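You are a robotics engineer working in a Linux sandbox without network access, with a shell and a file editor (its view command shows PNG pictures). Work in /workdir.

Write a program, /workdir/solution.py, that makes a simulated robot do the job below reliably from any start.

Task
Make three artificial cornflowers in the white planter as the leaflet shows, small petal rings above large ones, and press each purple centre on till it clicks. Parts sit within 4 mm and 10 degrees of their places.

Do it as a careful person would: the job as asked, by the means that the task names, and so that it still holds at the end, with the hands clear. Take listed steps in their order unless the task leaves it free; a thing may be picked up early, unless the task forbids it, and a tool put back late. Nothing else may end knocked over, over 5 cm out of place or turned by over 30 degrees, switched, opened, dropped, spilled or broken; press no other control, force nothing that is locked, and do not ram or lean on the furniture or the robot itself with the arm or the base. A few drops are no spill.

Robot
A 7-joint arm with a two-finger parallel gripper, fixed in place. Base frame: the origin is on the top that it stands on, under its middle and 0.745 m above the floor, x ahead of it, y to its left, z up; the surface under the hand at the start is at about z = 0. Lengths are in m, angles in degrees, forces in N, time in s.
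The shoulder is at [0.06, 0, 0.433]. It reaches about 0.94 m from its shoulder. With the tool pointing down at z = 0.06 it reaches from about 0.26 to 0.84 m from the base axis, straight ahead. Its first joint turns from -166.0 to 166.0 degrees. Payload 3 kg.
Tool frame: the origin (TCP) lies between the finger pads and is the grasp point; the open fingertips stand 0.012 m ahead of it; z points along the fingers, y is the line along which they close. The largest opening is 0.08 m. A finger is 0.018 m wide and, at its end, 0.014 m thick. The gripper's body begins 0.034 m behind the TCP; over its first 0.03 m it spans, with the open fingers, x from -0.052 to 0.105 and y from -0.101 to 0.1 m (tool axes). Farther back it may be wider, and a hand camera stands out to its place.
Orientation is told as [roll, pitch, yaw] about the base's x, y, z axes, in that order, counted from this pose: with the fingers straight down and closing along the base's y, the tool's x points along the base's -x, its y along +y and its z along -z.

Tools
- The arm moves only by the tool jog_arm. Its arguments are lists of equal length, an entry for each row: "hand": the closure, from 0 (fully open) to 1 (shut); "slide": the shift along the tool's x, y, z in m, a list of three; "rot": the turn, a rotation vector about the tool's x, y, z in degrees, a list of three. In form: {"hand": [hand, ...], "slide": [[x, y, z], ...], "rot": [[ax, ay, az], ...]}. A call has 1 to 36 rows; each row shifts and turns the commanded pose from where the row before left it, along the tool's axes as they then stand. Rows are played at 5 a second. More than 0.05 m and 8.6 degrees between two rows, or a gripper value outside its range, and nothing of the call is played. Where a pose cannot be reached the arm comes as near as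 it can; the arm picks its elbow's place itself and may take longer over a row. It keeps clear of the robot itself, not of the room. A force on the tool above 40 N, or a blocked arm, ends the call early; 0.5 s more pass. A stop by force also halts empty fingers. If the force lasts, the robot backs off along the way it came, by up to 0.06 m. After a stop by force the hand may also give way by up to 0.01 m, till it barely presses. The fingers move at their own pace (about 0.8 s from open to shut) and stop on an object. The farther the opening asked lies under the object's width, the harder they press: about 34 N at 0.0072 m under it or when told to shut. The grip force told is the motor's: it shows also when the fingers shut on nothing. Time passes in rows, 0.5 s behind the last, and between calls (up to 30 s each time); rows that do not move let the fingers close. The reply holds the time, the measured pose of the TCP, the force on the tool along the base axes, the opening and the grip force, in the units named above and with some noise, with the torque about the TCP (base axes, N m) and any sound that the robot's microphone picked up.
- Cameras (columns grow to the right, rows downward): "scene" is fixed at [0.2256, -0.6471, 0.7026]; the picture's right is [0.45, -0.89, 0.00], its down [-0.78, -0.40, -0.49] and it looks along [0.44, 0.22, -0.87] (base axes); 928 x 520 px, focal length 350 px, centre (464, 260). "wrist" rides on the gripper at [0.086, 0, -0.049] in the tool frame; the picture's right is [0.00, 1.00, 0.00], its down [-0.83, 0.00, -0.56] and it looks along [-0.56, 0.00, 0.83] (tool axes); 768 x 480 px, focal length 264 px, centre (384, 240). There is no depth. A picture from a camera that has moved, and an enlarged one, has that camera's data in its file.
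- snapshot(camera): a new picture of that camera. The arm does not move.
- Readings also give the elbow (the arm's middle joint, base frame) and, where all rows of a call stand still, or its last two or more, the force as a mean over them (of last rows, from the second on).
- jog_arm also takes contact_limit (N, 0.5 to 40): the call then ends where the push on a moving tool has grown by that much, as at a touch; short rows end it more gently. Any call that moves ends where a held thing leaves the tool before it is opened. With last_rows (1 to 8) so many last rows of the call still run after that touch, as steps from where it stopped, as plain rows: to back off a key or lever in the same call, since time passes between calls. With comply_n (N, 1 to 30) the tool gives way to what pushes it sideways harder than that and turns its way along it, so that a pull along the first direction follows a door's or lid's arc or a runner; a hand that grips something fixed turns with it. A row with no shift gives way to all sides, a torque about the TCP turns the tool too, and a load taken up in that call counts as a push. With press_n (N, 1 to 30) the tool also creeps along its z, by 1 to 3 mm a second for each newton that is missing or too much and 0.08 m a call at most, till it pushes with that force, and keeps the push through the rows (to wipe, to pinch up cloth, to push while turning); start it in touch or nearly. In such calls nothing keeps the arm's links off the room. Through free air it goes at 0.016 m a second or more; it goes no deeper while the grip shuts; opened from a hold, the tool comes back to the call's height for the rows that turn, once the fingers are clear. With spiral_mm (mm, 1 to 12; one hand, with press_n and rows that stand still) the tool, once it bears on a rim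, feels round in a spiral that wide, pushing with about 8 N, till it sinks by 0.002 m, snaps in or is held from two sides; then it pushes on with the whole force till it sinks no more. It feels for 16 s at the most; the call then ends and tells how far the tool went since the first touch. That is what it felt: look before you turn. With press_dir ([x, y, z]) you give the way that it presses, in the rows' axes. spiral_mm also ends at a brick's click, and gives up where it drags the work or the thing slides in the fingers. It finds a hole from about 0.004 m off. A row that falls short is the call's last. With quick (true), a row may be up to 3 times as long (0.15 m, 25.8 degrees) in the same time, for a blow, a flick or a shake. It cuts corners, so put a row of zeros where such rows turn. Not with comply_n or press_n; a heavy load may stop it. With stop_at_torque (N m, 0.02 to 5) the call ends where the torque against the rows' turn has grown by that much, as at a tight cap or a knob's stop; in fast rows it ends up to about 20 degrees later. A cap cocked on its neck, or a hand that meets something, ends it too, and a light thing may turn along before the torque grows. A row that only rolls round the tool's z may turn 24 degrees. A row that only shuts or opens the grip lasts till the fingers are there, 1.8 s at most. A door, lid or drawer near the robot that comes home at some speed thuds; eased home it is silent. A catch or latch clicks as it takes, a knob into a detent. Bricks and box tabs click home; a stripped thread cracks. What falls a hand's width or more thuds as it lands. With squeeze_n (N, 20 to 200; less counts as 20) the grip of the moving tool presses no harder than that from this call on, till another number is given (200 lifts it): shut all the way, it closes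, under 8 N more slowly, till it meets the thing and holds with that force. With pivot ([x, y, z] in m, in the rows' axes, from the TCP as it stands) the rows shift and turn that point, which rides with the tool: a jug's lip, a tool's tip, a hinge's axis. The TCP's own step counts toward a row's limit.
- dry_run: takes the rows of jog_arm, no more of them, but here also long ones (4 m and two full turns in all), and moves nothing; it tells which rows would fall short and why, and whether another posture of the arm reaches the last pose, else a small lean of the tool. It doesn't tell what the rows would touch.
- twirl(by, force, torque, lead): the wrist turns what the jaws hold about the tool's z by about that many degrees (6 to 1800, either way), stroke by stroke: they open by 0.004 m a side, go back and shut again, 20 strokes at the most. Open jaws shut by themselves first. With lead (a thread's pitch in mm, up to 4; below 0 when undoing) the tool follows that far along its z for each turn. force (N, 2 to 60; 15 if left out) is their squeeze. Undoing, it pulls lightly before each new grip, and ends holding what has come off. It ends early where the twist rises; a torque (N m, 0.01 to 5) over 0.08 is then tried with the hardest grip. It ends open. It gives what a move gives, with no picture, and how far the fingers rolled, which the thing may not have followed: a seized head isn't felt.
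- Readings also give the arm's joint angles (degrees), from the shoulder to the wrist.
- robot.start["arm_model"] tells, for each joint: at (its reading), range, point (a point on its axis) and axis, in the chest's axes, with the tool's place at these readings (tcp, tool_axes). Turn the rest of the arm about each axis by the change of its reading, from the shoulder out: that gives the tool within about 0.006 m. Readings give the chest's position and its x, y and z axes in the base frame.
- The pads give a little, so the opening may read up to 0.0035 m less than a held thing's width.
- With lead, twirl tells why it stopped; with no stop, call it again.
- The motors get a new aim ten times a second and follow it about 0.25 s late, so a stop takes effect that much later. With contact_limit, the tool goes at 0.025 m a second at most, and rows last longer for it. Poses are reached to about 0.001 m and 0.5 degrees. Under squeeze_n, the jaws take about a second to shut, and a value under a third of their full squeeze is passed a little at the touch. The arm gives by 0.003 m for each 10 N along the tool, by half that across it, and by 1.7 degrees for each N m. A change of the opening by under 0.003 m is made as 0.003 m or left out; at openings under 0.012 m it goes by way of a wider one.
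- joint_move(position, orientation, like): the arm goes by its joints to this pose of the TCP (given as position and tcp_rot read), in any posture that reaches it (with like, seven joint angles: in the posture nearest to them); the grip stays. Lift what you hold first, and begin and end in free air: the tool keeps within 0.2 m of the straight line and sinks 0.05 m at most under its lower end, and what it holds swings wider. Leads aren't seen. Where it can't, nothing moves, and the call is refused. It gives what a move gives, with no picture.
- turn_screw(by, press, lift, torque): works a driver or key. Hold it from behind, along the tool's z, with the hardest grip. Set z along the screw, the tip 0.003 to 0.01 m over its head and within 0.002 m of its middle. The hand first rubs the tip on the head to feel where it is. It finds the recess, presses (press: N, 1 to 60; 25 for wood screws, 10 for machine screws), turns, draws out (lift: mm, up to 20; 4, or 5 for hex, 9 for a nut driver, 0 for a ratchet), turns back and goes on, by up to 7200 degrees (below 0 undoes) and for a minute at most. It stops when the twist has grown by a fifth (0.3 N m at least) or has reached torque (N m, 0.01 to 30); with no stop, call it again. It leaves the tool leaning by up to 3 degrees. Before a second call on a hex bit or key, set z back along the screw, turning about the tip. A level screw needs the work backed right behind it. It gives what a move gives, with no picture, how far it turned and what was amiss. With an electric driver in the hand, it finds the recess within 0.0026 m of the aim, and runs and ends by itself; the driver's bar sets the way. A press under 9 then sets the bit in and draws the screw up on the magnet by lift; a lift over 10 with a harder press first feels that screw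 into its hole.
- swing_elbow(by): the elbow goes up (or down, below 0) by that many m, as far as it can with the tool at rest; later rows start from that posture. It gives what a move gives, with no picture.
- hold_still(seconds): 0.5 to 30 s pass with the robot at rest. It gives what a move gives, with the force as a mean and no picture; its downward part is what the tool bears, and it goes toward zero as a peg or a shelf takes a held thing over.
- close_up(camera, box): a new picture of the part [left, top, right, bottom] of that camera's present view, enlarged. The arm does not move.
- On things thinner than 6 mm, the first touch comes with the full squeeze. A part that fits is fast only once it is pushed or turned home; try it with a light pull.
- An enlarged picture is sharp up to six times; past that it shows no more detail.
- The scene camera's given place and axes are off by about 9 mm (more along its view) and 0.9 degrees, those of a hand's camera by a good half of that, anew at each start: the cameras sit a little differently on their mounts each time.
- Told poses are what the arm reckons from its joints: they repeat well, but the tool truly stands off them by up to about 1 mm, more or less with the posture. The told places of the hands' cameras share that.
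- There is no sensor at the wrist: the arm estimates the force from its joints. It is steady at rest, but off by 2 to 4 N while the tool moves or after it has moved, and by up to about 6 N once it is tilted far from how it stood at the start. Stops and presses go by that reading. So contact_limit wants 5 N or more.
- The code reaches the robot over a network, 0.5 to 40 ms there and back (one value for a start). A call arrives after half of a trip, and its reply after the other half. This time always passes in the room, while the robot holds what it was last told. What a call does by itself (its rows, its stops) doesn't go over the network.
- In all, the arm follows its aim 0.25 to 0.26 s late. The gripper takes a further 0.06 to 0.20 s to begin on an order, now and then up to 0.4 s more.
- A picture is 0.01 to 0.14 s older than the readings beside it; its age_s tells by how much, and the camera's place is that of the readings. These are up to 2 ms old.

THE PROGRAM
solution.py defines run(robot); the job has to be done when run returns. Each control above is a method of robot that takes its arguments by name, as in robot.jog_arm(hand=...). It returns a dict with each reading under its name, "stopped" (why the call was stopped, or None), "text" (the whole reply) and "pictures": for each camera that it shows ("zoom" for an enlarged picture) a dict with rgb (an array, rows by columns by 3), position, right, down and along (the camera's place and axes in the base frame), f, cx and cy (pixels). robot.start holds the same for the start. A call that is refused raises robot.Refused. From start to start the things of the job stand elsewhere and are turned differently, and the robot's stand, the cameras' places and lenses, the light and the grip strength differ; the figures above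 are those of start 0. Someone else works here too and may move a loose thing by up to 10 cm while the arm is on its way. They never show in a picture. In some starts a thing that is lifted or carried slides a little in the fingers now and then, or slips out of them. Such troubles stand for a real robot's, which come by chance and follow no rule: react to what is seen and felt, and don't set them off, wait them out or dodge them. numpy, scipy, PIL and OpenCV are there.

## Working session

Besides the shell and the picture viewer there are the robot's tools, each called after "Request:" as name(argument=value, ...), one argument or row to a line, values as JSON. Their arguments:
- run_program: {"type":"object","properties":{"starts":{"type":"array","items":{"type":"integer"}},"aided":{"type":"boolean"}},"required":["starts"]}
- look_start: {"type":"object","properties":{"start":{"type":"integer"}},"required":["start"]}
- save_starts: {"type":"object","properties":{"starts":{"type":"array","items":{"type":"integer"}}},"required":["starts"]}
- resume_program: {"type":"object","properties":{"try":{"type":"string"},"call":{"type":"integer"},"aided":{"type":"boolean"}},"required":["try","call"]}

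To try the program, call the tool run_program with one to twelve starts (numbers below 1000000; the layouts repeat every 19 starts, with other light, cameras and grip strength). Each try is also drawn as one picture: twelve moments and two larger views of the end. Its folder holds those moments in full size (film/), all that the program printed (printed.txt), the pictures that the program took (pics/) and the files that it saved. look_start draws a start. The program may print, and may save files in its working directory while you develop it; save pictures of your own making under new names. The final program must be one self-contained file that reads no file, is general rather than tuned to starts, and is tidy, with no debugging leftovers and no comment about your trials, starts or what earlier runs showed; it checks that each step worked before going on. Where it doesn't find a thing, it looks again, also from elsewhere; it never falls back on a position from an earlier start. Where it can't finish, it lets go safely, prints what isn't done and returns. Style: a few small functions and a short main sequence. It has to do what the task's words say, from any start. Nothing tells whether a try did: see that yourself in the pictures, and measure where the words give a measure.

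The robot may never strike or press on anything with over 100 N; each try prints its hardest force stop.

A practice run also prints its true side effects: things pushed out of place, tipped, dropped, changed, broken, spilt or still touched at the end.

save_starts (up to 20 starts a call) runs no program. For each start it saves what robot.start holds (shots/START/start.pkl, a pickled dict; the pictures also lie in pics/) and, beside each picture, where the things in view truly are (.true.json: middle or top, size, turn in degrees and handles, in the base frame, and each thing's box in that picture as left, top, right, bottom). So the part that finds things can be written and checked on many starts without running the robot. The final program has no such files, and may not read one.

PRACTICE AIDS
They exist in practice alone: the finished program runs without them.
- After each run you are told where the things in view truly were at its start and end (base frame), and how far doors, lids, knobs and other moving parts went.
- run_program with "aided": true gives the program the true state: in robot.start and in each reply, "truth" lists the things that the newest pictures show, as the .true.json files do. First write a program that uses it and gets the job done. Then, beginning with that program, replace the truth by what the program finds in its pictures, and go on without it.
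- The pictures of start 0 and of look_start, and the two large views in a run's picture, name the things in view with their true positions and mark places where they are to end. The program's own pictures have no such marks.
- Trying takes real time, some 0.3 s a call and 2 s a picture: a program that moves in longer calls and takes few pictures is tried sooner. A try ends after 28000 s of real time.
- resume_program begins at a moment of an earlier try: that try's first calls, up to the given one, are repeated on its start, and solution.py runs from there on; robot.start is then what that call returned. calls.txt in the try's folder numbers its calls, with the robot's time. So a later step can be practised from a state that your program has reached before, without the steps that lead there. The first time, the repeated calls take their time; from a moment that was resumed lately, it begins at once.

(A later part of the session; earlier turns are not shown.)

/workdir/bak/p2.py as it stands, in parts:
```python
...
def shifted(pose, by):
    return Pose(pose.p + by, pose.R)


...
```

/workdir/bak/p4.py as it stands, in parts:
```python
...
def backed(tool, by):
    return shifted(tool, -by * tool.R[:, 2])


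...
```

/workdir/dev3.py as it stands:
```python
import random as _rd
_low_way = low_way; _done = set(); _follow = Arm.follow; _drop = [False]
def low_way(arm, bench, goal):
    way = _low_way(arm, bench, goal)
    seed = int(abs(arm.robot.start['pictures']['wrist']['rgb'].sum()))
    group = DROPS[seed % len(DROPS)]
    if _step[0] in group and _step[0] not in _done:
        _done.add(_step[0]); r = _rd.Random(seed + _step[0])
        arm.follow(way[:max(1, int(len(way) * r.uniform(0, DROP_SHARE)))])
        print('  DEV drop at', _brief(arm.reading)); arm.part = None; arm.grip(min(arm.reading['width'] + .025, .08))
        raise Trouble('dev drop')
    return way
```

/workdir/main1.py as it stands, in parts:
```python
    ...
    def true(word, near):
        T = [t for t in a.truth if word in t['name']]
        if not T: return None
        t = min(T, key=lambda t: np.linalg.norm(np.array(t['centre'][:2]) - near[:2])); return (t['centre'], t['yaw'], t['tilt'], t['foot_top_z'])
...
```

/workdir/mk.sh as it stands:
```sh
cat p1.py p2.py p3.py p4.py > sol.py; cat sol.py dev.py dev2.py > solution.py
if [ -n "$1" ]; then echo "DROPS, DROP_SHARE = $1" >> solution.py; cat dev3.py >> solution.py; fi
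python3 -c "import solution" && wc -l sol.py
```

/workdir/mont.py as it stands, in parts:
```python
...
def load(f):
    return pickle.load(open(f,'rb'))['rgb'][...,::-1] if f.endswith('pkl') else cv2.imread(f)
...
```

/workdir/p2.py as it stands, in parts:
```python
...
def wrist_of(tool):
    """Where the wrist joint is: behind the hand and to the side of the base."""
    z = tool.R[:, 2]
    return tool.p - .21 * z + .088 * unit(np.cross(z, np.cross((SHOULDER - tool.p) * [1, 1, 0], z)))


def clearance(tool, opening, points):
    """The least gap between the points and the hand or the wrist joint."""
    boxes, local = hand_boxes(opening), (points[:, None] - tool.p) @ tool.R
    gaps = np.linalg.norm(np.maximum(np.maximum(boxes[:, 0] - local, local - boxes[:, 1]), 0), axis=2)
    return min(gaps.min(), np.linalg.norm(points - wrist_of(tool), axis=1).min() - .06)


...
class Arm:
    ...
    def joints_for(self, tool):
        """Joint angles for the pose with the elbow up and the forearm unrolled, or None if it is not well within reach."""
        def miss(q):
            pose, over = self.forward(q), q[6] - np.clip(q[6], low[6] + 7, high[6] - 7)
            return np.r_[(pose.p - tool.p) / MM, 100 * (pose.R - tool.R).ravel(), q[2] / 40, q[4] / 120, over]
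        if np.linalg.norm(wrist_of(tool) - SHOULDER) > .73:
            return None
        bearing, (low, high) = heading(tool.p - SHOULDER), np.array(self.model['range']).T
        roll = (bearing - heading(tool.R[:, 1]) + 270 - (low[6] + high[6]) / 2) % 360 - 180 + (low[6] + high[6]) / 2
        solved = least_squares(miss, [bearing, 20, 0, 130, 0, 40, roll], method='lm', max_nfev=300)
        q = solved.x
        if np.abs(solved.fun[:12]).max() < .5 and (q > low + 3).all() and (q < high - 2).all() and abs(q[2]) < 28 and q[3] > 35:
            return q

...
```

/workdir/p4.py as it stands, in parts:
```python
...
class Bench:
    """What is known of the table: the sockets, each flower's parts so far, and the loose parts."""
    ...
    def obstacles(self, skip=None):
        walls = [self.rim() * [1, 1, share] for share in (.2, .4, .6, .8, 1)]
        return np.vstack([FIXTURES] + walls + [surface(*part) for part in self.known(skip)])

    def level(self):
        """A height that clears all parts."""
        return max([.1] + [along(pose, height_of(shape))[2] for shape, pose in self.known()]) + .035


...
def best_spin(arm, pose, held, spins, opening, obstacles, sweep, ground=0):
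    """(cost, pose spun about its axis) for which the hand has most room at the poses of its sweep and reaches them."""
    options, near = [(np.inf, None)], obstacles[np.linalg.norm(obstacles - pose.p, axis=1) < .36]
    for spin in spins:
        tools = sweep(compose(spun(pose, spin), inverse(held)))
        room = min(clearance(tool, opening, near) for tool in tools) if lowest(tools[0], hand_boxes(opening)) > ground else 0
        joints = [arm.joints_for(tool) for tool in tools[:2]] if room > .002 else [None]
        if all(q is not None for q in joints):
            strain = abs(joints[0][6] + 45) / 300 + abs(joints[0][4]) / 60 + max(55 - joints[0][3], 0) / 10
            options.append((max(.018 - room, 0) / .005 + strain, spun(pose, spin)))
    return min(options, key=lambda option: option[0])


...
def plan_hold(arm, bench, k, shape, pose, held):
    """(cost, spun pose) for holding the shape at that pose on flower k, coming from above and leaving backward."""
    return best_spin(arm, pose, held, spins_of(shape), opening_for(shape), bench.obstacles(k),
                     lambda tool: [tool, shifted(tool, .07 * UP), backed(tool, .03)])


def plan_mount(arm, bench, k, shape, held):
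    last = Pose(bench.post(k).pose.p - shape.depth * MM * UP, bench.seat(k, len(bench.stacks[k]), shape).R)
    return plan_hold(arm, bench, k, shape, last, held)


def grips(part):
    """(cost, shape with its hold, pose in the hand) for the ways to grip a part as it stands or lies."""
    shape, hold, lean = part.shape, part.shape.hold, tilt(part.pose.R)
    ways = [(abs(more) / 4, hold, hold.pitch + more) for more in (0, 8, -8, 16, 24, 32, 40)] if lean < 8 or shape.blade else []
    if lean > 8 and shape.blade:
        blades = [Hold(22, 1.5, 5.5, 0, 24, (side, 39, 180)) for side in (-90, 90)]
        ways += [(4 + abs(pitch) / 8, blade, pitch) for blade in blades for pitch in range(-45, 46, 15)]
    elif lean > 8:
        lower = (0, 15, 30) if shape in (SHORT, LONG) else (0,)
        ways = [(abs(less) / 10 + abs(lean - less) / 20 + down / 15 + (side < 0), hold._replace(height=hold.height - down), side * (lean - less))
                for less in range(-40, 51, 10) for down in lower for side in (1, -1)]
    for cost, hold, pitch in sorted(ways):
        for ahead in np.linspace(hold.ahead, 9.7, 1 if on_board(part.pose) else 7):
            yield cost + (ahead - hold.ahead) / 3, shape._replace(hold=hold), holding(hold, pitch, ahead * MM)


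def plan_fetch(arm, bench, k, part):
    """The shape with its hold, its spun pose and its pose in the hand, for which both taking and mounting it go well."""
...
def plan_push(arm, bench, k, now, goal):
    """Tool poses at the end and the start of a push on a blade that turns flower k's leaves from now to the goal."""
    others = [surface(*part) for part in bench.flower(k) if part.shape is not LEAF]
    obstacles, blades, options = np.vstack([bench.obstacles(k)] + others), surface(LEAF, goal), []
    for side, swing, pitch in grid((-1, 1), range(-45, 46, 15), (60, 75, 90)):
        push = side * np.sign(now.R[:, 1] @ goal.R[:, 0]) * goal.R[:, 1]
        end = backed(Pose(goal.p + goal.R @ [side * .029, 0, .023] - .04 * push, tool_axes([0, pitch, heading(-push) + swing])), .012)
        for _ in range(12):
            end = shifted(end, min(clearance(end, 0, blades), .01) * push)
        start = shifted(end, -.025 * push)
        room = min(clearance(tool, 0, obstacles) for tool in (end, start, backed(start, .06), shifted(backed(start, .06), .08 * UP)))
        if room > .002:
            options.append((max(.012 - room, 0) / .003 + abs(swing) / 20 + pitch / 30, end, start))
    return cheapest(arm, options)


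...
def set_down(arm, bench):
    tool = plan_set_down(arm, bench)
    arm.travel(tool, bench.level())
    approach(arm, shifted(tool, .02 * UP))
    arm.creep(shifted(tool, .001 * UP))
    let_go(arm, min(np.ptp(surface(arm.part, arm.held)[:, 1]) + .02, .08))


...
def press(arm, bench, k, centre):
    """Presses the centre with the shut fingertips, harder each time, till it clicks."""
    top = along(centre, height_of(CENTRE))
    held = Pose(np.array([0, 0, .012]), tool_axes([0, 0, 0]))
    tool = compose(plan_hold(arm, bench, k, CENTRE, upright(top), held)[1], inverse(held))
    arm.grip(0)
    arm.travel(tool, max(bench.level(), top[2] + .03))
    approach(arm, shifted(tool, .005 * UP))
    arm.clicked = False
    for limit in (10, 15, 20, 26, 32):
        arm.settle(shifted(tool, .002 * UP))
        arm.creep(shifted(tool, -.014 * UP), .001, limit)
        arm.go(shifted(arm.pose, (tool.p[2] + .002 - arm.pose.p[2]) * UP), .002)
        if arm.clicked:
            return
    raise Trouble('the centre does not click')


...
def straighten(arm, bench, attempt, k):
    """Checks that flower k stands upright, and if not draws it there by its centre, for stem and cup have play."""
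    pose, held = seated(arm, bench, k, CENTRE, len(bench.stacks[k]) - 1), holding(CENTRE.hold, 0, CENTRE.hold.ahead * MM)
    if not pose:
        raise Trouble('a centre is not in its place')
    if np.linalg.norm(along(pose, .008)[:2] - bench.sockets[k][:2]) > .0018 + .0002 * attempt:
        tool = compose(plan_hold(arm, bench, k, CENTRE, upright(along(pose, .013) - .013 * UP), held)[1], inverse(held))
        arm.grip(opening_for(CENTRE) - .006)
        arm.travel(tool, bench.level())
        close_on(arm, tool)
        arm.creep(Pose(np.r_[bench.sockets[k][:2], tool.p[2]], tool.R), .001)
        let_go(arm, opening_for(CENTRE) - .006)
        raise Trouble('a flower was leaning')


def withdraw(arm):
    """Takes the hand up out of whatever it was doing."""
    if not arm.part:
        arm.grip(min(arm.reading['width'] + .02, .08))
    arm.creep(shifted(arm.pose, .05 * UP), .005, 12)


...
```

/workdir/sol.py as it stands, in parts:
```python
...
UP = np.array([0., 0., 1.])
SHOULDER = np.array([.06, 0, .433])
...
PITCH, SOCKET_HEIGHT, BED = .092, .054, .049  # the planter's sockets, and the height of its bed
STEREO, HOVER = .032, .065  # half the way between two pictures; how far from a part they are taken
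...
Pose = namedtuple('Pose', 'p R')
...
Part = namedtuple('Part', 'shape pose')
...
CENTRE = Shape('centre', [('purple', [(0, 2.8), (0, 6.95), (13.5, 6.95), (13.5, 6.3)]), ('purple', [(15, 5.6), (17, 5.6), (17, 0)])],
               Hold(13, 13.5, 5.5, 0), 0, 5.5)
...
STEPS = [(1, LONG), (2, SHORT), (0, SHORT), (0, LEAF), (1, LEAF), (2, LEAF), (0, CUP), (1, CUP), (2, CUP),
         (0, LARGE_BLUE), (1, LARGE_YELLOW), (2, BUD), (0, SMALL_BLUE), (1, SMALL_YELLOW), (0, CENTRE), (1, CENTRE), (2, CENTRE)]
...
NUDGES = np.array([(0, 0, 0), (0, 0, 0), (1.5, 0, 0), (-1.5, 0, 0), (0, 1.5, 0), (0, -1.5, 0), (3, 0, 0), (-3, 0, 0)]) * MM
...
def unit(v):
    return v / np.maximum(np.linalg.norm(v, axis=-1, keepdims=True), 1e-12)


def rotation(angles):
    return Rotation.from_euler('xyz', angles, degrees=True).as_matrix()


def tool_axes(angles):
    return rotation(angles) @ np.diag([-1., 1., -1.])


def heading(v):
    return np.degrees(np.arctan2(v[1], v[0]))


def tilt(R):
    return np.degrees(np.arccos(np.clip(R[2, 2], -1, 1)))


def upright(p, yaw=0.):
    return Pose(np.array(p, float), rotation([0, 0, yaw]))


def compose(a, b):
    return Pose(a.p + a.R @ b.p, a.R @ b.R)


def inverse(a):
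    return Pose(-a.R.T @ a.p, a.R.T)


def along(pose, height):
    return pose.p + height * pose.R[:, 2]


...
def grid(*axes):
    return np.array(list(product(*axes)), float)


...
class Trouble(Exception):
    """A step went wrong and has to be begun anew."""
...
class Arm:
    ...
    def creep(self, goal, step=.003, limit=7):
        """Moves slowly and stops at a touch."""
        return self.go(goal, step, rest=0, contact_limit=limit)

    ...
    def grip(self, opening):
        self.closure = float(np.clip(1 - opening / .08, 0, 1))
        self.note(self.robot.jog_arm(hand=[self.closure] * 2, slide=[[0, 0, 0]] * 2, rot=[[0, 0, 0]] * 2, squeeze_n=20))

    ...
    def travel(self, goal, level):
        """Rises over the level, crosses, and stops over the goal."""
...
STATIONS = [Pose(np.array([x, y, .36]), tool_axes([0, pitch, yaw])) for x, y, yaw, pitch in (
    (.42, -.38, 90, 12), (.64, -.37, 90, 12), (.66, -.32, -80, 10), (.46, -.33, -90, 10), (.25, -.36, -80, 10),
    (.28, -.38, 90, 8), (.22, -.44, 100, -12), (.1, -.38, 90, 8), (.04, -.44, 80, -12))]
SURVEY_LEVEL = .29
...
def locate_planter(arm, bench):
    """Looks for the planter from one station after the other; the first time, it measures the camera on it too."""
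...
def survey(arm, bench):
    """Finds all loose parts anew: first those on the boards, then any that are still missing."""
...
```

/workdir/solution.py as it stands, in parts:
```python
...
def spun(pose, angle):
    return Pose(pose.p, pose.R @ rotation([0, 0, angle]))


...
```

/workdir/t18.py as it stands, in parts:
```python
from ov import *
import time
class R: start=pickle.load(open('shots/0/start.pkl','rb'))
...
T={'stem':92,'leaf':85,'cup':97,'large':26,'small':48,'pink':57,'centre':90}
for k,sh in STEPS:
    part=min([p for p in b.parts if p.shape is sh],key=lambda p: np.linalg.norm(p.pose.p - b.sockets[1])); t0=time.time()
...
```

View /workdir/shots/14/pics/000_scene.png

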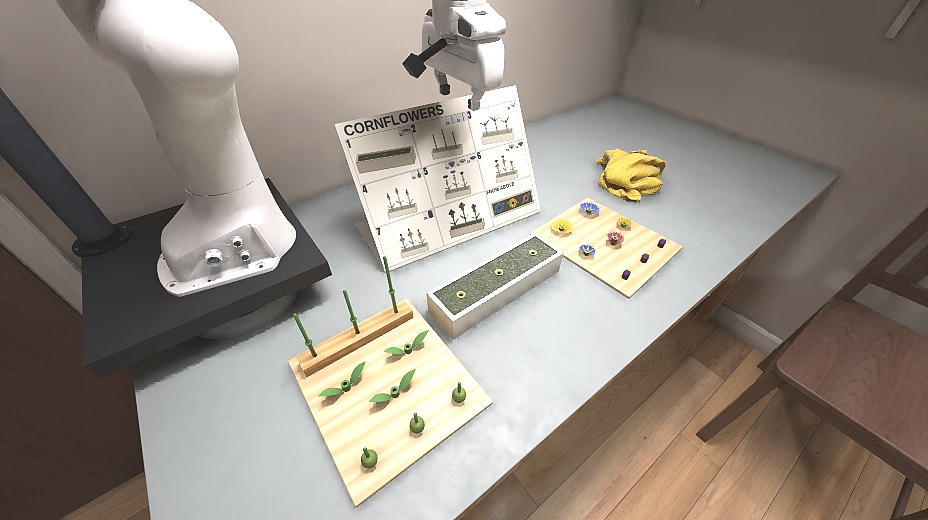

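```bash
cd /workdir; python3 - <<'E'
import re
s=open('p4.py').read()
s=s.replace("for more in (0, 8, -8, 16, 24, 32, 40)]","for more in (0, 8, -8, 16, 24, 28, 32, 36, 40)]")
open('p4.py','w').write(s)
s=open('p2.py').read()
s=s.replace("q[3] > 35","q[3] > 31").replace("axis=1).min() - .06)","axis=1).min() - .055)")
open('p2.py','w').write(s)
E
bash mk.sh; cat > t20.py <<'E'
from ov import *
import json,glob,sys
def links(arm,q):
    m=arm.model; pose=Pose(np.array(arm.robot.start['chest position'],float),np.eye(3)); out=[]
    turns=Rotation.from_rotvec(np.array(m['axis'])*(q-m['at'])[:,None],degrees=True)
    for R,pt,ax in zip(turns.as_matrix(),np.array(m['point']),np.array(m['axis'])):
        pose=compose(pose,Pose(pt-R@pt,R)); out.append((pose.p+pose.R@pt,pose.R@ax))
    w,z5=out[5][0],out[4][1]; y5=out[5][1]
    left=np.cross(UP,unit((w-SHOULDER)*[1,1,0])); y5=y5*np.sign(y5@left)
    z5=z5*np.sign(z5@(w-out[3][0]))
    B=[(w+y5*t,.05) for t in np.linspace(-.01,.07,5)]+[(w+y5*.08+z5*t,.03) for t in np.linspace(-.2,0,9)]+[(w+z5*t,.06) for t in np.linspace(-.38,-.21,7)]
    return w,B
def gap(arm,tool,obs):
    q=arm.joints_for(tool)
    if q is None: return np.nan
    w,B=links(arm,q); return min(np.linalg.norm(obs-c,axis=1).min()-r for c,r in B)
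if __name__=='__main__':
  for s in range(19):
    class R: start=pickle.load(open(f'shots/{s}/start.pkl','rb'))
    arm=Arm(R); b=Bench()
    T=json.load(open(glob.glob(f'shots/{s}/pics/*scene*.true.json')[0])); T=T if isinstance(T,list) else T.get('things',T)
    pl=[t for t in T if 'planter' in t['name']][0]; c=[t for t in T if 'centre' in t['name']][0]
    b.sockets=np.array([*pl['centre'][:2],.0541])+np.outer([-PITCH,0,PITCH],rotation([0,0,pl['yaw']])[:,0])
    for k,sh in STEPS[:-1]: b.stacks[k].append(sh)
    p=np.array([*c['centre'][:2],.008])+.15*rotation([0,0,c['yaw']])[:,0]; p+=unit(p*[1,1,0])*.002
    part=Part(CENTRE,upright(p)); b.parts=[part]
    sh,pose,held=plan_fetch(arm,b,2,part)
    if pose is None: print(s,p.round(3),'NONE',np.linalg.norm((p-SHOULDER)[:2]).round(3)); continue
    tool=compose(pose,inverse(held)); ts=[tool]+[shifted(backed(tool, HOVER), side * STEREO * tool.R[:, 1]) for side in (-1, 1)]
    q=arm.joints_for(tool)
    print(s,p.round(3),np.linalg.norm((p-SHOULDER)[:2]).round(3),round(180-tilt(tool.R)),round(heading(tool.R[:,2])),q.round(),[round(float(gap(arm,t,b.obstacles(part))),3) for t in ts],np.linalg.norm(links(arm,q)[0]-wrist_of(tool)).round(3))
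E
python3 t20.py
```

```text
1154 sol.py
0 [ 0.782 -0.436  0.008] 0.843 28 -30 [ -31.   92.    0.   36.    1.   24. -182.] [0.049, 0.059, 0.029] 0.003
1 [ 0.778 -0.43   0.008] 0.837 24 -30 [ -31.   91.    0.   37.    1.   28. -182.] [0.051, 0.067, 0.046] 0.003
2 [ 0.782 -0.434  0.008] 0.842 28 -30 [ -31.   91.    0.   38.    1.   23. -182.] [0.053, 0.05, 0.027] 0.003
3 [ 0.782 -0.436  0.008] 0.843 28 -45 [ -30.   94.   -2.   32.  -12.   27. -155.] [0.045, 0.052, 0.02] 0.014
4 [ 0.789 -0.423  0.008] 0.843 28 -30 [ -30.   92.    0.   36.    0.   24. -180.] [0.047, 0.05, 0.041] 0.003
5 [ 0.775 -0.432  0.008] 0.835 24 -30 [ -31.   89.    0.   40.    1.   27. -182.] [0.052, 0.056, 0.051] 0.003
6 [ 0.777 -0.435  0.008] 0.838 24 -30 [ -31.   92.    0.   34.    1.   30. -182.] [0.049, 0.068, 0.069] 0.003
7 [ 0.782 -0.436  0.008] 0.843 28 -45 [ -30.   94.   -2.   33.  -12.   27. -155.] [0.042, 0.051, 0.018] 0.014
8 [ 0.764 -0.419  0.008] 0.819 16 -30 [ -31.   87.    0.   41.    0.   37. -181.] [0.071, 0.091, 0.076] 0.003
9 [ 0.782 -0.436  0.008] 0.843 28 -30 [ -31.   92.    0.   36.    1.   24. -182.] [0.043, 0.041, 0.032] 0.003
10 [ 0.782 -0.436  0.008] 0.843 28 -30 [ -31.   92.    0.   36.    1.   24. -182.] [0.05, 0.062, 0.03] 0.003
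11 [ 0.782 -0.436  0.008] 0.843 28 -30 [ -31.   92.    0.   37.    1.   24. -182.] [0.045, 0.036, 0.023] 0.003
12 [ 0.782 -0.436  0.008] 0.843 28 -30 [ -31.   92.    0.   37.    1.   24. -182.] [0.054, 0.042, 0.031] 0.003
13 [ 0.781 -0.424  0.008] 0.836 24 -30 [ -30.   90.    0.   38.    0.   28. -181.] [0.058, 0.059, 0.046] 0.003
14 [ 0.791 -0.421  0.008] 0.844 28 -30 [ -30.   93.   -0.   34.   -0.   25. -180.] [0.051, 0.06, 0.048] 0.003
15 [ 0.786 -0.433  0.008] 0.845 28 -30 [ -31.   94.    0.   33.    1.   25. -181.] [0.044, 0.05, 0.018] 0.003
16 [ 0.773 -0.432  0.008] 0.833 24 -30 [ -31.   88.    0.   42.    1.   26. -182.] [0.05, 0.055, 0.038] 0.003
17 [ 0.782 -0.436  0.008] 0.843 28 -45 [ -30.   93.   -2.   33.  -12.   27. -155.] [0.049, 0.064, 0.022] 0.014
18 [ 0.765 -0.455  0.008] 0.839 24 -30 [ -33.   92.    0.   34.    2.   30. -185.] [0.041, 0.06, 0.063] 0.004
```

```bash
cd /workdir; python3 - <<'E'
s=open('p4.py').read()
s=s.replace("max(55 - joints[0][3], 0) / 10","max(50 - joints[0][3], 0) ** 2 / 60")
s=s.replace("grid((-1, 1), range(-45, 46, 15), (60, 75, 90))","grid((-1, 1), range(-90, 91, 15), (45, 60, 75, 90))")
a=s.index("def withdraw(arm):")
s=s[:a]+'''def look_round(arm, bench, attempt):
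    if not attempt:
        locate_planter(arm, bench)
    survey(arm, bench)


def leave(arm, bench, attempt):
    if arm.part:
        set_down(arm, bench)
    arm.travel(STATIONS[0], max(bench.level(), SURVEY_LEVEL))


def withdraw(arm):
    """Takes the hand up out of whatever it was doing."""
    if not arm.part:
        arm.grip(min(arm.reading['width'] + .02, .08))
    arm.creep(shifted(arm.pose, .05 * UP), .005, 12)


def persist(arm, bench, task, step, *args):
    """Does a step till it goes through without trouble, looking for the planter anew before each repeat."""
    for attempt in range(len(NUDGES)):
        try:
            if attempt:
                withdraw(arm)
                locate_planter(arm, bench)
            step(arm, bench, attempt, *args)
            return True
        except Trouble as trouble:
            print(f'{task}: {trouble}.')
    print(f'Not done: {task}, and what depends on it.')
    return False


def run(robot):
    arm, bench = Arm(robot), Bench()
    if persist(arm, bench, 'Finding the parts', look_round) and all(
            persist(arm, bench, f'Adding the {shape.name} to flower {k + 1}', add_part, k, shape) for k, shape in STEPS):
        persist(arm, bench, 'Checking the leaves', turn_leaves)
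        for k in range(3):
            persist(arm, bench, f'Checking flower {k + 1}', straighten, k)
    persist(arm, bench, 'Clearing the hand', leave)
'''
# planning failures become troubles
s=s.replace('''def plan_mount(''','''def tool_on_flower(arm, bench, k, point, held):
    """The tool's pose for working on the centre of flower k, with the held pose at the point."""
    pose = plan_hold(arm, bench, k, CENTRE, upright(point), held)[1]
    if pose is None:
        raise Trouble('there is no room for the hand')
    return compose(pose, inverse(held))


def plan_mount(''',1)
s=s.replace('''    held = Pose(np.array([0, 0, .012]), tool_axes([0, 0, 0]))
    tool = compose(plan_hold(arm, bench, k, CENTRE, upright(top), held)[1], inverse(held))
''','''    tool = tool_on_flower(arm, bench, k, top, Pose(np.array([0, 0, .012]), tool_axes([0, 0, 0])))
''')
s=s.replace("tool = compose(plan_hold(arm, bench, k, CENTRE, upright(along(pose, .013) - .013 * UP), held)[1], inverse(held))","tool = tool_on_flower(arm, bench, k, along(pose, .013) - .013 * UP, held)")
open('p4.py','w').write(s)
E
bash mk.sh; python3 t20.py | cut -c1-130 | head -8; sed -i 's/^for k,sh in STEPS:/for k,sh in STEPS:\n    if len(sys.argv)>1: b.stacks[k].append(sh); b.parts=[]; continue/; s/^import time/import time,sys/' t18.py; python3 t18.py x
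```

```text
1168 sol.py
0 [ 0.782 -0.436  0.008] 0.843 32 -45 [ -30.   91.   -3.   40.  -16.   19. -150.] [0.047, 0.064, 0.017] 0.021
1 [ 0.778 -0.43   0.008] 0.837 28 -30 [ -31.   88.    0.   44.    1.   20. -182.] [0.05, 0.05, 0.027] 0.003
2 [ 0.782 -0.434  0.008] 0.842 28 -30 [ -31.   91.    0.   38.    1.   23. -182.] [0.053, 0.05, 0.027] 0.003
3 [ 0.782 -0.436  0.008] 0.843 28 -30 [ -31.   92.    0.   36.    1.   24. -182.] [0.04, 0.032, 0.019] 0.003
4 [ 0.789 -0.423  0.008] 0.843 32 -30 [ -30.   90.    0.   42.    0.   16. -180.] [0.046, 0.032, 0.023] 0.003
5 [ 0.775 -0.432  0.008] 0.835 28 -30 [ -31.   87.    0.   46.    1.   19. -182.] [0.051, 0.037, 0.031] 0.003
6 [ 0.777 -0.435  0.008] 0.838 28 -30 [ -31.   88.    0.   43.    1.   21. -182.] [0.051, 0.049, 0.049] 0.003
7 [ 0.782 -0.436  0.008] 0.843 28 -30 [ -31.   92.    0.   37.    1.   24. -182.] [0.036, 0.031, 0.015] 0.003
0 -40 [ 0.372 -0.338  0.105] [-0.15  0.95 -0.26] [-60.  62.   2.  82.  22. 107.  14.]
0 -12 [ 0.373 -0.331  0.105] [-0.15  0.95 -0.26] [-59.  61.   2.  84.  22. 106.  14.]
0 12 [ 0.319 -0.353  0.105] [-0.15  0.95 -0.26] [-64.  60.   1.  86.  18. 107.  11.]
0 40 [ 0.327 -0.358  0.105] [-0.39  0.88 -0.26] [-58.  64.   1.  79.   8. 112.   6.]
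1 -40 [ 0.451 -0.357  0.128] [ 0.27  0.93 -0.26] [-62.  59.   3.  86.  43.  99.  26.]
1 -12 [ 0.455 -0.352  0.125] [ 0.28  0.96 -0.  ] [-64.  70.   4.  75.  48. 113.  29.]
1 12 [ 0.402 -0.339  0.125] [ 0.02  1.   -0.  ] [-63.  71.   3.  72.  35. 121.  22.]
1 40 [ 0.404 -0.344  0.125] [ 0.02  1.   -0.  ] [-63.  72.   3.  70.  35. 122.  23.]
2 -40 [ 0.568 -0.331  0.109] [-0.82 -0.28 -0.5 ] [-19.  71.  -3.  59. -32. 100. -31.]
2 -12 [ 0.569 -0.322  0.109] [-0.82 -0.28 -0.5 ] [-19.  70.  -3.  61. -32. 100. -30.]
2 12 [ 0.508 -0.362  0.109] [-0.06  0.86 -0.5 ] [-52.  66.   3.  68.  29.  99.  26.]
2 40 [ 0.518 -0.366  0.109] [-0.28  0.82 -0.5 ] [-48.  77.   2.  46.  21. 113.  22.]
```

```bash
cd /workdir; cat > dev4.py <<'E'
_plan_hold = plan_hold
def plan_hold(arm, bench, k, shape, pose, held):
    seed = int(abs(arm.robot.start['pictures']['wrist']['rgb'].sum()))
    if shape.blade: pose = spun(pose, [-16, 14, 0][(seed + k) % 3])
    return _plan_hold(arm, bench, k, shape, pose, held)
E
bash mk.sh; cat dev4.py >> solution.py
```

```text
1168 sol.py
```

Request:
run_program(
  starts=[23,25,26,27,34,31],
  aided=true,
)

```text
start 23: the program ran to its end; ended at 1744 s after 1151 calls; force stops 0; side effects: none; picture: runs/017_start23/film.png
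truly, at the start (base frame, m): flower planter middle [0.418, -0.303, 0.029], turned 7.0 degrees; short flower stem middle [0.13, -0.257, 0.073], turned 2.0 degrees; leaf pair middle [0.077, -0.329, 0.024], turned 10.0 degrees; flower cup middle [0.063, -0.45, 0.033], turned 2.0 degrees; large blue petal ring middle [0.763, -0.242, 0.015], turned 4.0 degrees; small blue petal ring middle [0.631, -0.339, 0.016], turned 4.0 degrees; long flower stem middle [0.203, -0.256, 0.091], turned 2.0 degrees; leaf pair middle [0.189, -0.325, 0.024], turned -4.0 degrees; flower cup middle [0.138, -0.447, 0.033], turned 2.0 degrees; large yellow petal ring middle [0.653, -0.249, 0.015], turned 4.0 degrees; small yellow petal ring middle [0.783, -0.329, 0.016], turned 4.0 degrees; short flower stem middle [0.055, -0.26, 0.073], turned 2.0 degrees; leaf pair middle [0.135, -0.382, 0.024], turned 5.0 degrees; flower cup middle [0.213, -0.444, 0.033], turned 2.0 degrees; pink bud ring middle [0.709, -0.354, 0.02], turned 4.0 degrees; flower centre middle [0.638, -0.433, 0.017], turned 4.0 degrees
truly, at the end (base frame, m): flower planter middle [0.418, -0.303, 0.029], turned 7.0 degrees; short flower stem middle [0.509, -0.291, 0.085], turned 37.0 degrees; leaf pair middle [0.509, -0.291, 0.096], turned 42.0 degrees; flower cup middle [0.509, -0.291, 0.162], turned 81.0 degrees; large blue petal ring middle [0.326, -0.315, 0.168], turned -101.0 degrees; small blue petal ring middle [0.326, -0.314, 0.178], turned -151.0 degrees; long flower stem middle [0.418, -0.303, 0.103], turned 27.0 degrees; leaf pair middle [0.326, -0.314, 0.096], turned 34.0 degrees; flower cup middle [0.417, -0.303, 0.197], turned 52.0 degrees; large yellow petal ring middle [0.418, -0.303, 0.203], turned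 -43.0 degrees; small yellow petal ring middle [0.417, -0.303, 0.213], turned -13.0 degrees; short flower stem middle [0.326, -0.314, 0.085], turned -2.0 degrees; leaf pair middle [0.418, -0.303, 0.118], turned 6.0 degrees; flower cup middle [0.326, -0.314, 0.162], turned 24.0 degrees; pink bud ring middle [0.51, -0.291, 0.173], turned 26.0 degrees; flower centre middle [0.326, -0.314, 0.188], turned -10.0 degrees
oint 2 at its end (1 is at the shoulder); short by 0.02 m and 0.0']
Checking the leaves: the hand met something on its way.
  planter [[0.3261, -0.3129, 0.0541], [0.4178, -0.3015, 0.0541], [0.5094, -0.2902, 0.0542]] [ 0.0013 -0.0002  0.0009  0.0145  0.0063  0.0033]
  push 1 -1 -> -15 [ 0.389 -0.319  0.125] [-0.12  0.99 -0.  ]
   ! t=1719.4 p=[0.3926, -0.4017, 0.1444] r=[95.5, 89.9, 12.5] j=[-70, 94, 25, 27, 16, 142, 38] w=0.0007 ['out of reach, approached as far as the arm can: row 11 (row 11: the arm is stretched; short by 0.02 m and 0.0 degrees)']
Checking the leaves: the hand met something on its way.
Not done: Checking the leaves, and what depends on it.
  fit centre [246, 247] at [ 0.3263 -0.3135  0.1797] d=[ 0.1 -0.7  0.8] tilt=1.0 s=0.64 c=0.70
  straight 0
  fit centre [248, 249] at [ 0.417  -0.3019  0.2147] d=[-0.8 -0.3  0.8] tilt=0.8 s=0.55 c=0.39
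  straight 1
  fit centre [250, 251] at [ 0.5088 -0.2903  0.1791] d=[-0.6  0.1  0.1] tilt=1.2 s=0.57 c=0.49
  straight 2
mem 362

start 25: the program ran to its end; ended at 1739 s after 1260 calls; force stops 1, the hardest at 40 N; side effects: fl heart2 on the floor; picture: runs/017_start25/film.png
truly, at the start (base frame, m): flower planter middle [0.417, -0.308, 0.029], turned 19.0 degrees; short flower stem middle [0.135, -0.23, 0.073], turned 0.0 degrees; leaf pair middle [0.079, -0.299, 0.024], turned 8.0 degrees; flower cup middle [0.059, -0.419, 0.033], turned 0.0 degrees; large blue petal ring middle [0.763, -0.249, 0.015], turned -1.0 degrees; small blue petal ring middle [0.625, -0.336, 0.016], turned -1.0 degrees; long flower stem middle [0.208, -0.233, 0.091], turned 0.0 degrees; leaf pair middle [0.191, -0.3, 0.024], turned -6.0 degrees; flower cup middle [0.134, -0.42, 0.033], turned 0.0 degrees; large yellow petal ring middle [0.653, -0.248, 0.015], turned -1.0 degrees; small yellow petal ring middle [0.777, -0.337, 0.016], turned -1.0 degrees; short flower stem middle [0.06, -0.229, 0.073], turned 0.0 degrees; leaf pair middle [0.134, -0.355, 0.024], turned 3.0 degrees; flower cup middle [0.209, -0.42, 0.033], turned 0.0 degrees; pink bud ring middle [0.701, -0.357, 0.02], turned -1.0 degrees; flower centre middle [0.625, -0.431, 0.017], turned -1.0 degrees
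truly, at the end (base frame, m): flower planter middle [0.417, -0.308, 0.029], turned 19.0 degrees; short flower stem middle [0.504, -0.277, 0.085], turned 34.0 degrees; leaf pair middle [0.504, -0.277, 0.096], turned 54.0 degrees; flower cup middle [0.504, -0.277, 0.162], turned 31.0 degrees; large blue petal ring middle [0.329, -0.336, 0.168], turned -92.0 degrees; small blue petal ring middle [0.328, -0.335, 0.177], turned -134.0 degrees; long flower stem middle [0.417, -0.307, 0.103], turned 4.0 degrees; leaf pair middle [0.329, -0.337, 0.096], turned 27.0 degrees; flower cup middle [0.417, -0.307, 0.197], turned 36.0 degrees; large yellow petal ring middle [0.417, -0.307, 0.203], turned -60.0 degrees; small yellow petal ring middle [0.417, -0.306, 0.213], turned -26.0 degrees; short flower stem middle [0.33, -0.337, 0.085], turned 10.0 degrees; leaf pair middle [0.417, -0.308, 0.118], turned 19.0 degrees; flower cup middle [0.329, -0.336, 0.162], turned 22.0 degrees; pink bud ring middle [0.504, -0.277, 0.173], turned -29.0 degrees; flower centre middle [0.328, -0.334, 0.188], turned -16.0 degrees
0.5046, -0.2783, 0.0541]] [-0.001  -0.0035 -0.0005 -0.0052  0.0075 -0.004 ]
  fit centre [291, 292] at [ 0.508  -0.2838  0.1761] d=[ 1.4 -6.3 -2.7] tilt=0.5 s=0.33 c=-0.00
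  survey 13s 0 missing ['centre'] []
Adding the centre to flower 3: no centre is to be seen.
  planter [[0.3303, -0.3382, 0.0541], [0.4174, -0.3083, 0.0541], [0.5046, -0.2783, 0.0541]] [-0.001  -0.0035 -0.0005 -0.0052  0.0075 -0.004 ]
  fit centre [313, 314] at [ 0.5085 -0.2844  0.1772] d=[ 1.7 -7.  -1.7] tilt=0.6 s=0.32 c=0.00
  survey 13s 0 missing ['centre'] []
Adding the centre to flower 3: no centre is to be seen.
  planter [[0.3303, -0.3382, 0.0541], [0.4174, -0.3083, 0.0541], [0.5046, -0.2783, 0.0541]] [-0.001  -0.0035 -0.0005 -0.0052  0.0075 -0.004 ]
  fit centre [335, 336] at [ 0.5059 -0.2814  0.1714] d=[ 0.2 -3.4 -7.5] tilt=0.7 s=0.33 c=-0.00
  survey 14s 0 missing ['centre'] []
Adding the centre to flower 3: no centre is to be seen.
Not done: Adding the centre to flower 3, and what depends on it.
mem 404

start 26: the program ran to its end; ended at 1728 s after 1188 calls; force stops 0; side effects: none; picture: runs/017_start26/film.png
truly, at the start (base frame, m): flower planter middle [0.432, -0.325, 0.029], turned -1.0 degrees; short flower stem middle [0.149, -0.218, 0.073], turned 1.0 degrees; leaf pair middle [0.094, -0.289, 0.024], turned 9.0 degrees; flower cup middle [0.076, -0.409, 0.033], turned 1.0 degrees; large blue petal ring middle [0.766, -0.252, 0.015], turned 0.0 degrees; small blue petal ring middle [0.629, -0.34, 0.016], turned 0.0 degrees; long flower stem middle [0.222, -0.22, 0.091], turned 1.0 degrees; leaf pair middle [0.206, -0.288, 0.024], turned -5.0 degrees; flower cup middle [0.151, -0.408, 0.033], turned 1.0 degrees; large yellow petal ring middle [0.656, -0.252, 0.015], turned 0.0 degrees; small yellow petal ring middle [0.781, -0.34, 0.016], turned 0.0 degrees; short flower stem middle [0.074, -0.219, 0.073], turned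 1.0 degrees; leaf pair middle [0.151, -0.343, 0.024], turned 4.0 degrees; flower cup middle [0.226, -0.407, 0.033], turned 1.0 degrees; pink bud ring middle [0.705, -0.36, 0.02], turned 0.0 degrees; flower centre middle [0.63, -0.435, 0.017], turned 0.0 degrees
truly, at the end (base frame, m): flower planter middle [0.432, -0.325, 0.029], turned -1.0 degrees; short flower stem middle [0.524, -0.326, 0.085], turned 45.0 degrees; leaf pair middle [0.524, -0.326, 0.096], turned 51.0 degrees; flower cup middle [0.524, -0.326, 0.162], turned 72.0 degrees; large blue petal ring middle [0.34, -0.323, 0.168], turned -82.0 degrees; small blue petal ring middle [0.34, -0.322, 0.178], turned 131.0 degrees; long flower stem middle [0.432, -0.324, 0.103], turned -1.0 degrees; leaf pair middle [0.34, -0.323, 0.096], turned 24.0 degrees; flower cup middle [0.432, -0.324, 0.197], turned 25.0 degrees; large yellow petal ring middle [0.432, -0.325, 0.203], turned -74.0 degrees; small yellow petal ring middle [0.432, -0.324, 0.213], turned -7.0 degrees; short flower stem middle [0.34, -0.323, 0.085], turned -30.0 degrees; leaf pair middle [0.432, -0.324, 0.118], turned -21.0 degrees; flower cup middle [0.34, -0.322, 0.162], turned 14.0 degrees; pink bud ring middle [0.525, -0.326, 0.173], turned 11.0 degrees; flower centre middle [0.34, -0.322, 0.188], turned -6.0 degrees
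 2 52 -> 35 [ 0.507 -0.363  0.11 ] [-0.06  0.86 -0.5 ]
   ! t=1670.7 p=[0.5238, -0.4339, 0.1989] r=[-0.1, 59.9, -86.7] j=[-57, 81, 11, 27, 24, 122, 40] w=0.0 ['out of reach, approached as far as the arm can: row 6 (row 6: the arm is stretched; short by 0.02 m and 0.0 degrees)']
Checking the leaves: the hand met something on its way.
Not done: Checking the leaves, and what depends on it.
  fit centre [246, 247] at [ 0.3412 -0.3224  0.1794] d=[-0.2  0.8 -0.7] tilt=0.4 s=0.57 c=0.59
  straight 0
  fit centre [248, 249] at [ 0.4328 -0.3247  0.2149] d=[-0.3  0.4 -0.3] tilt=0.4 s=0.49 c=0.32
  straight 1
  fit centre [250, 251] at [ 0.5267 -0.3291  0.1792] d=[ 2.1 -2.1 -1.3] tilt=1.2 s=0.56 c=0.62
Checking flower 3: a flower was leaning.
  planter [[0.3414, -0.3233, 0.0552], [0.433, -0.3251, 0.0555], [0.5246, -0.3269, 0.0557]] [ 0.0007 -0.0017  0.001  -0.0077 -0.002   0.0008]
  fit centre [254, 255] at [ 0.5257 -0.3265  0.1796] d=[ 1.1  0.4 -0.9] tilt=0.7 s=0.55 c=0.51
  straight 2
mem 362

start 27: the program ran to its end; ended at 1686 s after 1148 calls; force stops 0; side effects: none; picture: runs/017_start27/film.png
truly, at the start (base frame, m): flower planter middle [0.408, -0.329, 0.029], turned 3.0 degrees; short flower stem middle [0.135, -0.245, 0.073], turned 0.0 degrees; leaf pair middle [0.079, -0.315, 0.024], turned 8.0 degrees; flower cup middle [0.06, -0.435, 0.033], turned 0.0 degrees; large blue petal ring middle [0.75, -0.233, 0.015], turned -1.0 degrees; small blue petal ring middle [0.613, -0.319, 0.016], turned -1.0 degrees; long flower stem middle [0.208, -0.247, 0.091], turned 0.0 degrees; leaf pair middle [0.191, -0.315, 0.024], turned -6.0 degrees; flower cup middle [0.135, -0.435, 0.033], turned 0.0 degrees; large yellow petal ring middle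 [0.64, -0.232, 0.015], turned -1.0 degrees; small yellow petal ring middle [0.765, -0.321, 0.016], turned -1.0 degrees; short flower stem middle [0.06, -0.245, 0.073], turned 0.0 degrees; leaf pair middle [0.135, -0.37, 0.024], turned 3.0 degrees; flower cup middle [0.21, -0.435, 0.033], turned 0.0 degrees; pink bud ring middle [0.689, -0.341, 0.02], turned -1.0 degrees; flower centre middle [0.612, -0.414, 0.017], turned -1.0 degrees
truly, at the end (base frame, m): flower planter middle [0.408, -0.329, 0.029], turned 3.0 degrees; short flower stem middle [0.499, -0.325, 0.085], turned 33.0 degrees; leaf pair middle [0.499, -0.325, 0.096], turned -158.0 degrees; flower cup middle [0.499, -0.325, 0.162], turned 77.0 degrees; large blue petal ring middle [0.315, -0.334, 0.168], turned -101.0 degrees; small blue petal ring middle [0.315, -0.334, 0.178], turned 172.0 degrees; long flower stem middle [0.408, -0.329, 0.103], turned 7.0 degrees; leaf pair middle [0.316, -0.333, 0.096], turned 30.0 degrees; flower cup middle [0.407, -0.329, 0.197], turned 47.0 degrees; large yellow petal ring middle [0.407, -0.33, 0.203], turned -93.0 degrees; small yellow petal ring middle [0.407, -0.329, 0.213], turned -9.0 degrees; short flower stem middle [0.316, -0.334, 0.085], turned -12.0 degrees; leaf pair middle [0.408, -0.329, 0.118], turned -12.0 degrees; flower cup middle [0.316, -0.334, 0.162], turned -9.0 degrees; pink bud ring middle [0.499, -0.325, 0.173], turned 13.0 degrees; flower centre middle [0.316, -0.334, 0.188], turned -24.0 degrees
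 2 19 -> 35 [ 0.541 -0.32   0.11 ] [-0.86  0.11 -0.5 ]
   ! t=1629.4 p=[0.5698, -0.322, 0.2687] r=[0.3, 59.9, -7.0] j=[-24, 75, -3, 26, -20, 135, -26] w=0.0 ['out of reach, approached as far as the arm can: row 2 (row 2: the arm is stretched; short by 0.008 m and 0.0 degrees)']
Checking the leaves: the hand met something on its way.
Not done: Checking the leaves, and what depends on it.
  fit centre [242, 243] at [ 0.3149 -0.3342  0.1807] d=[-1.1 -0.   0.5] tilt=0.4 s=0.57 c=0.65
  straight 0
  fit centre [244, 245] at [ 0.4069 -0.3298  0.2153] d=[-0.6 -0.2  0.2] tilt=0.4 s=0.55 c=0.42
  straight 1
  fit centre [246, 247] at [ 0.4983 -0.3271  0.1791] d=[-0.9 -2.  -1. ] tilt=0.8 s=0.60 c=0.63
Checking flower 3: a flower was leaning.
  planter [[0.316, -0.3341, 0.0554], [0.4076, -0.3296, 0.0554], [0.4991, -0.3251, 0.0553]] [-0.0026 -0.0035 -0.     -0.0008  0.0119  0.0077]
  fit centre [250, 251] at [ 0.4989 -0.3246  0.1799] d=[-0.2  0.5 -0.2] tilt=1.5 s=0.60 c=0.61
  straight 2
mem 365

start 34: the program ran to its end; ended at 1340 s after 882 calls; force stops 0; side effects: fl leaves0 is still touched; picture: runs/017_start34/film.png
truly, at the start (base frame, m): flower planter middle [0.425, -0.354, 0.029], turned -6.0 degrees; short flower stem middle [0.135, -0.239, 0.073], turned 0.0 degrees; leaf pair middle [0.08, -0.309, 0.024], turned 8.0 degrees; flower cup middle [0.062, -0.429, 0.033], turned 0.0 degrees; large blue petal ring middle [0.762, -0.248, 0.015], turned 2.0 degrees; small blue petal ring middle [0.629, -0.342, 0.016], turned 2.0 degrees; long flower stem middle [0.208, -0.24, 0.091], turned 0.0 degrees; leaf pair middle [0.192, -0.308, 0.024], turned -6.0 degrees; flower cup middle [0.137, -0.429, 0.033], turned 0.0 degrees; large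 yellow petal ring middle [0.652, -0.253, 0.015], turned 2.0 degrees; small yellow petal ring middle [0.781, -0.336, 0.016], turned 2.0 degrees; short flower stem middle [0.06, -0.239, 0.073], turned 0.0 degrees; leaf pair middle [0.136, -0.364, 0.024], turned 3.0 degrees; flower cup middle [0.212, -0.428, 0.033], turned 0.0 degrees; pink bud ring middle [0.706, -0.359, 0.02], turned 2.0 degrees; flower centre middle [0.634, -0.437, 0.017], turned 2.0 degrees
truly, at the end (base frame, m): flower planter middle [0.425, -0.354, 0.029], turned -6.0 degrees; short flower stem middle [0.516, -0.363, 0.085], turned 39.0 degrees; leaf pair middle [0.409, -0.359, 0.342], turned -49.0 degrees; flower cup middle [0.062, -0.43, 0.033], turned 0.0 degrees; large blue petal ring middle [0.762, -0.248, 0.015], turned 2.0 degrees; small blue petal ring middle [0.629, -0.342, 0.016], turned 2.0 degrees; long flower stem middle [0.425, -0.354, 0.103], turned 1.0 degrees; leaf pair middle [0.333, -0.344, 0.096], turned 33.0 degrees; flower cup middle [0.137, -0.429, 0.033], turned 0.0 degrees; large yellow petal ring middle [0.652, -0.253, 0.015], turned 2.0 degrees; small yellow petal ring middle [0.781, -0.336, 0.016], turned 2.0 degrees; short flower stem middle [0.333, -0.344, 0.085], turned -29.0 degrees; leaf pair middle [0.426, -0.354, 0.118], turned -21.0 degrees; flower cup middle [0.212, -0.429, 0.033], turned 0.0 degrees; pink bud ring middle [0.706, -0.359, 0.02], turned 2.0 degrees; flower centre middle [0.634, -0.437, 0.017], turned 2.0 degrees
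6, -0.354, 0.118], 0)]
  survey 30s 12 missing [] [('leaf pair', [0.392, -0.479, 0.005])]
  fit leaf pair [247, 248] at [ 0.3919 -0.4789  0.0053] d=[ 0.1  0.2 -0.2] tilt=85.4 s=0.74 c=0.59
Adding the leaf pair to flower 3: the leaf pair is not gripped well.
  planter [[0.3323, -0.3448, 0.054], [0.4238, -0.3543, 0.054], [0.5154, -0.3639, 0.0539]] [ 0.0028  0.0007 -0.0019 -0.0044 -0.0061  0.0055]
  fit leaf pair [251, 252] at [ 0.5113 -0.3595  0.08  ] d=[-1.4  5.9  0.6] tilt=0.9 s=0.32 c=0.09
  lying 12s leaf pair 100 [271, 272, 273, 274, 275, 276] mid=[ 0.379  -0.4912  0.0065] tilt=86 s=0.71 true [([0.38, -0.491, 0.007], 86), ([0.333, -0.344, 0.096], 0), ([0.426, -0.354, 0.118], 0)]
  survey 27s 12 missing [] [('leaf pair', [0.389, -0.479, 0.005])]
  fit leaf pair [277, 278] at [ 0.389  -0.4793  0.0055] d=[0.3 0.1 0.2] tilt=85.4 s=0.73 c=0.57
Adding the leaf pair to flower 3: the leaf pair is not gripped well.
Not done: Adding the leaf pair to flower 3, and what depends on it.
mem 372

start 31: the program ran to its end; ended at 1469 s after 1003 calls; force stops 0; side effects: none; picture: runs/017_start31/film.png
truly, at the start (base frame, m): flower planter middle [0.425, -0.345, 0.029], turned 22.0 degrees; short flower stem middle [0.137, -0.241, 0.073], turned -3.0 degrees; leaf pair middle [0.077, -0.308, 0.024], turned 5.0 degrees; flower cup middle [0.052, -0.427, 0.033], turned -3.0 degrees; large blue petal ring middle [0.766, -0.252, 0.015], turned 0.0 degrees; small blue petal ring middle [0.629, -0.34, 0.016], turned 0.0 degrees; long flower stem middle [0.209, -0.247, 0.091], turned -3.0 degrees; leaf pair middle [0.189, -0.314, 0.024], turned -9.0 degrees; flower cup middle [0.127, -0.431, 0.033], turned -3.0 degrees; large yellow petal ring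 middle [0.656, -0.252, 0.015], turned 0.0 degrees; small yellow petal ring middle [0.781, -0.34, 0.016], turned 0.0 degrees; short flower stem middle [0.062, -0.237, 0.073], turned -3.0 degrees; leaf pair middle [0.13, -0.366, 0.024], turned 0.0 degrees; flower cup middle [0.202, -0.435, 0.033], turned -3.0 degrees; pink bud ring middle [0.706, -0.36, 0.02], turned 0.0 degrees; flower centre middle [0.63, -0.435, 0.017], turned 0.0 degrees
truly, at the end (base frame, m): flower planter middle [0.425, -0.345, 0.029], turned 22.0 degrees; short flower stem middle [0.51, -0.311, 0.085], turned 36.0 degrees; leaf pair middle [0.51, -0.311, 0.096], turned 57.0 degrees; flower cup middle [0.226, -0.348, 0.017], turned -29.0 degrees; large blue petal ring middle [0.766, -0.252, 0.015], turned 0.0 degrees; small blue petal ring middle [0.629, -0.34, 0.016], turned 0.0 degrees; long flower stem middle [0.425, -0.345, 0.103], turned 7.0 degrees; leaf pair middle [0.34, -0.379, 0.096], turned 31.0 degrees; flower cup middle [0.425, -0.345, 0.197], turned 36.0 degrees; large yellow petal ring middle [0.656, -0.252, 0.015], turned 0.0 degrees; small yellow petal ring middle [0.781, -0.34, 0.016], turned 0.0 degrees; short flower stem middle [0.34, -0.379, 0.085], turned 0.0 degrees; leaf pair middle [0.425, -0.345, 0.118], turned 22.0 degrees; flower cup middle [0.34, -0.379, 0.162], turned 15.0 degrees; pink bud ring middle [0.706, -0.36, 0.02], turned 0.0 degrees; flower centre middle [0.63, -0.435, 0.017], turned 0.0 degrees
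 3.9 -10.2  -4.8] tilt=0.8 s=0.21 c=0.17
  lying 14s cup 488 [274, 275, 276, 277, 278] mid=[ 0.228  -0.3563  0.0316] tilt=35 s=0.37 true [([0.228, -0.35, 0.017], 97), ([0.425, -0.345, 0.197], 0), ([0.34, -0.379, 0.162], 0)]
  survey 28s 9 missing [] [('cup', [0.219, -0.367, 0.011])]
  fit cup [279, 280] at [ 0.2184 -0.3675  0.0089] d=[-1.  -0.3 -1.8] tilt=34.1 s=0.39 c=0.31
Adding the cup to flower 3: the cup is not gripped well.
  planter [[0.3409, -0.3792, 0.0558], [0.4257, -0.345, 0.0556], [0.5105, -0.3109, 0.0555]] [0.0072 0.0002 0.0084 0.0007 0.0064 0.0007]
  fit cup [283, 284] at [ 0.5179 -0.3184  0.133 ] d=[ 4.1 -9.8 -5. ] tilt=1.1 s=0.21 c=0.15
  lying 13s cup 471 [303, 304, 305, 306, 307] mid=[ 0.2259 -0.3527  0.0291] tilt=43 s=0.37 true [([0.226, -0.348, 0.017], 98), ([0.425, -0.345, 0.197], 0), ([0.34, -0.379, 0.162], 0)]
  survey 29s 8 missing ['cup'] []
Adding the cup to flower 3: no cup is to be seen.
Not done: Adding the cup to flower 3, and what depends on it.
mem 377
```

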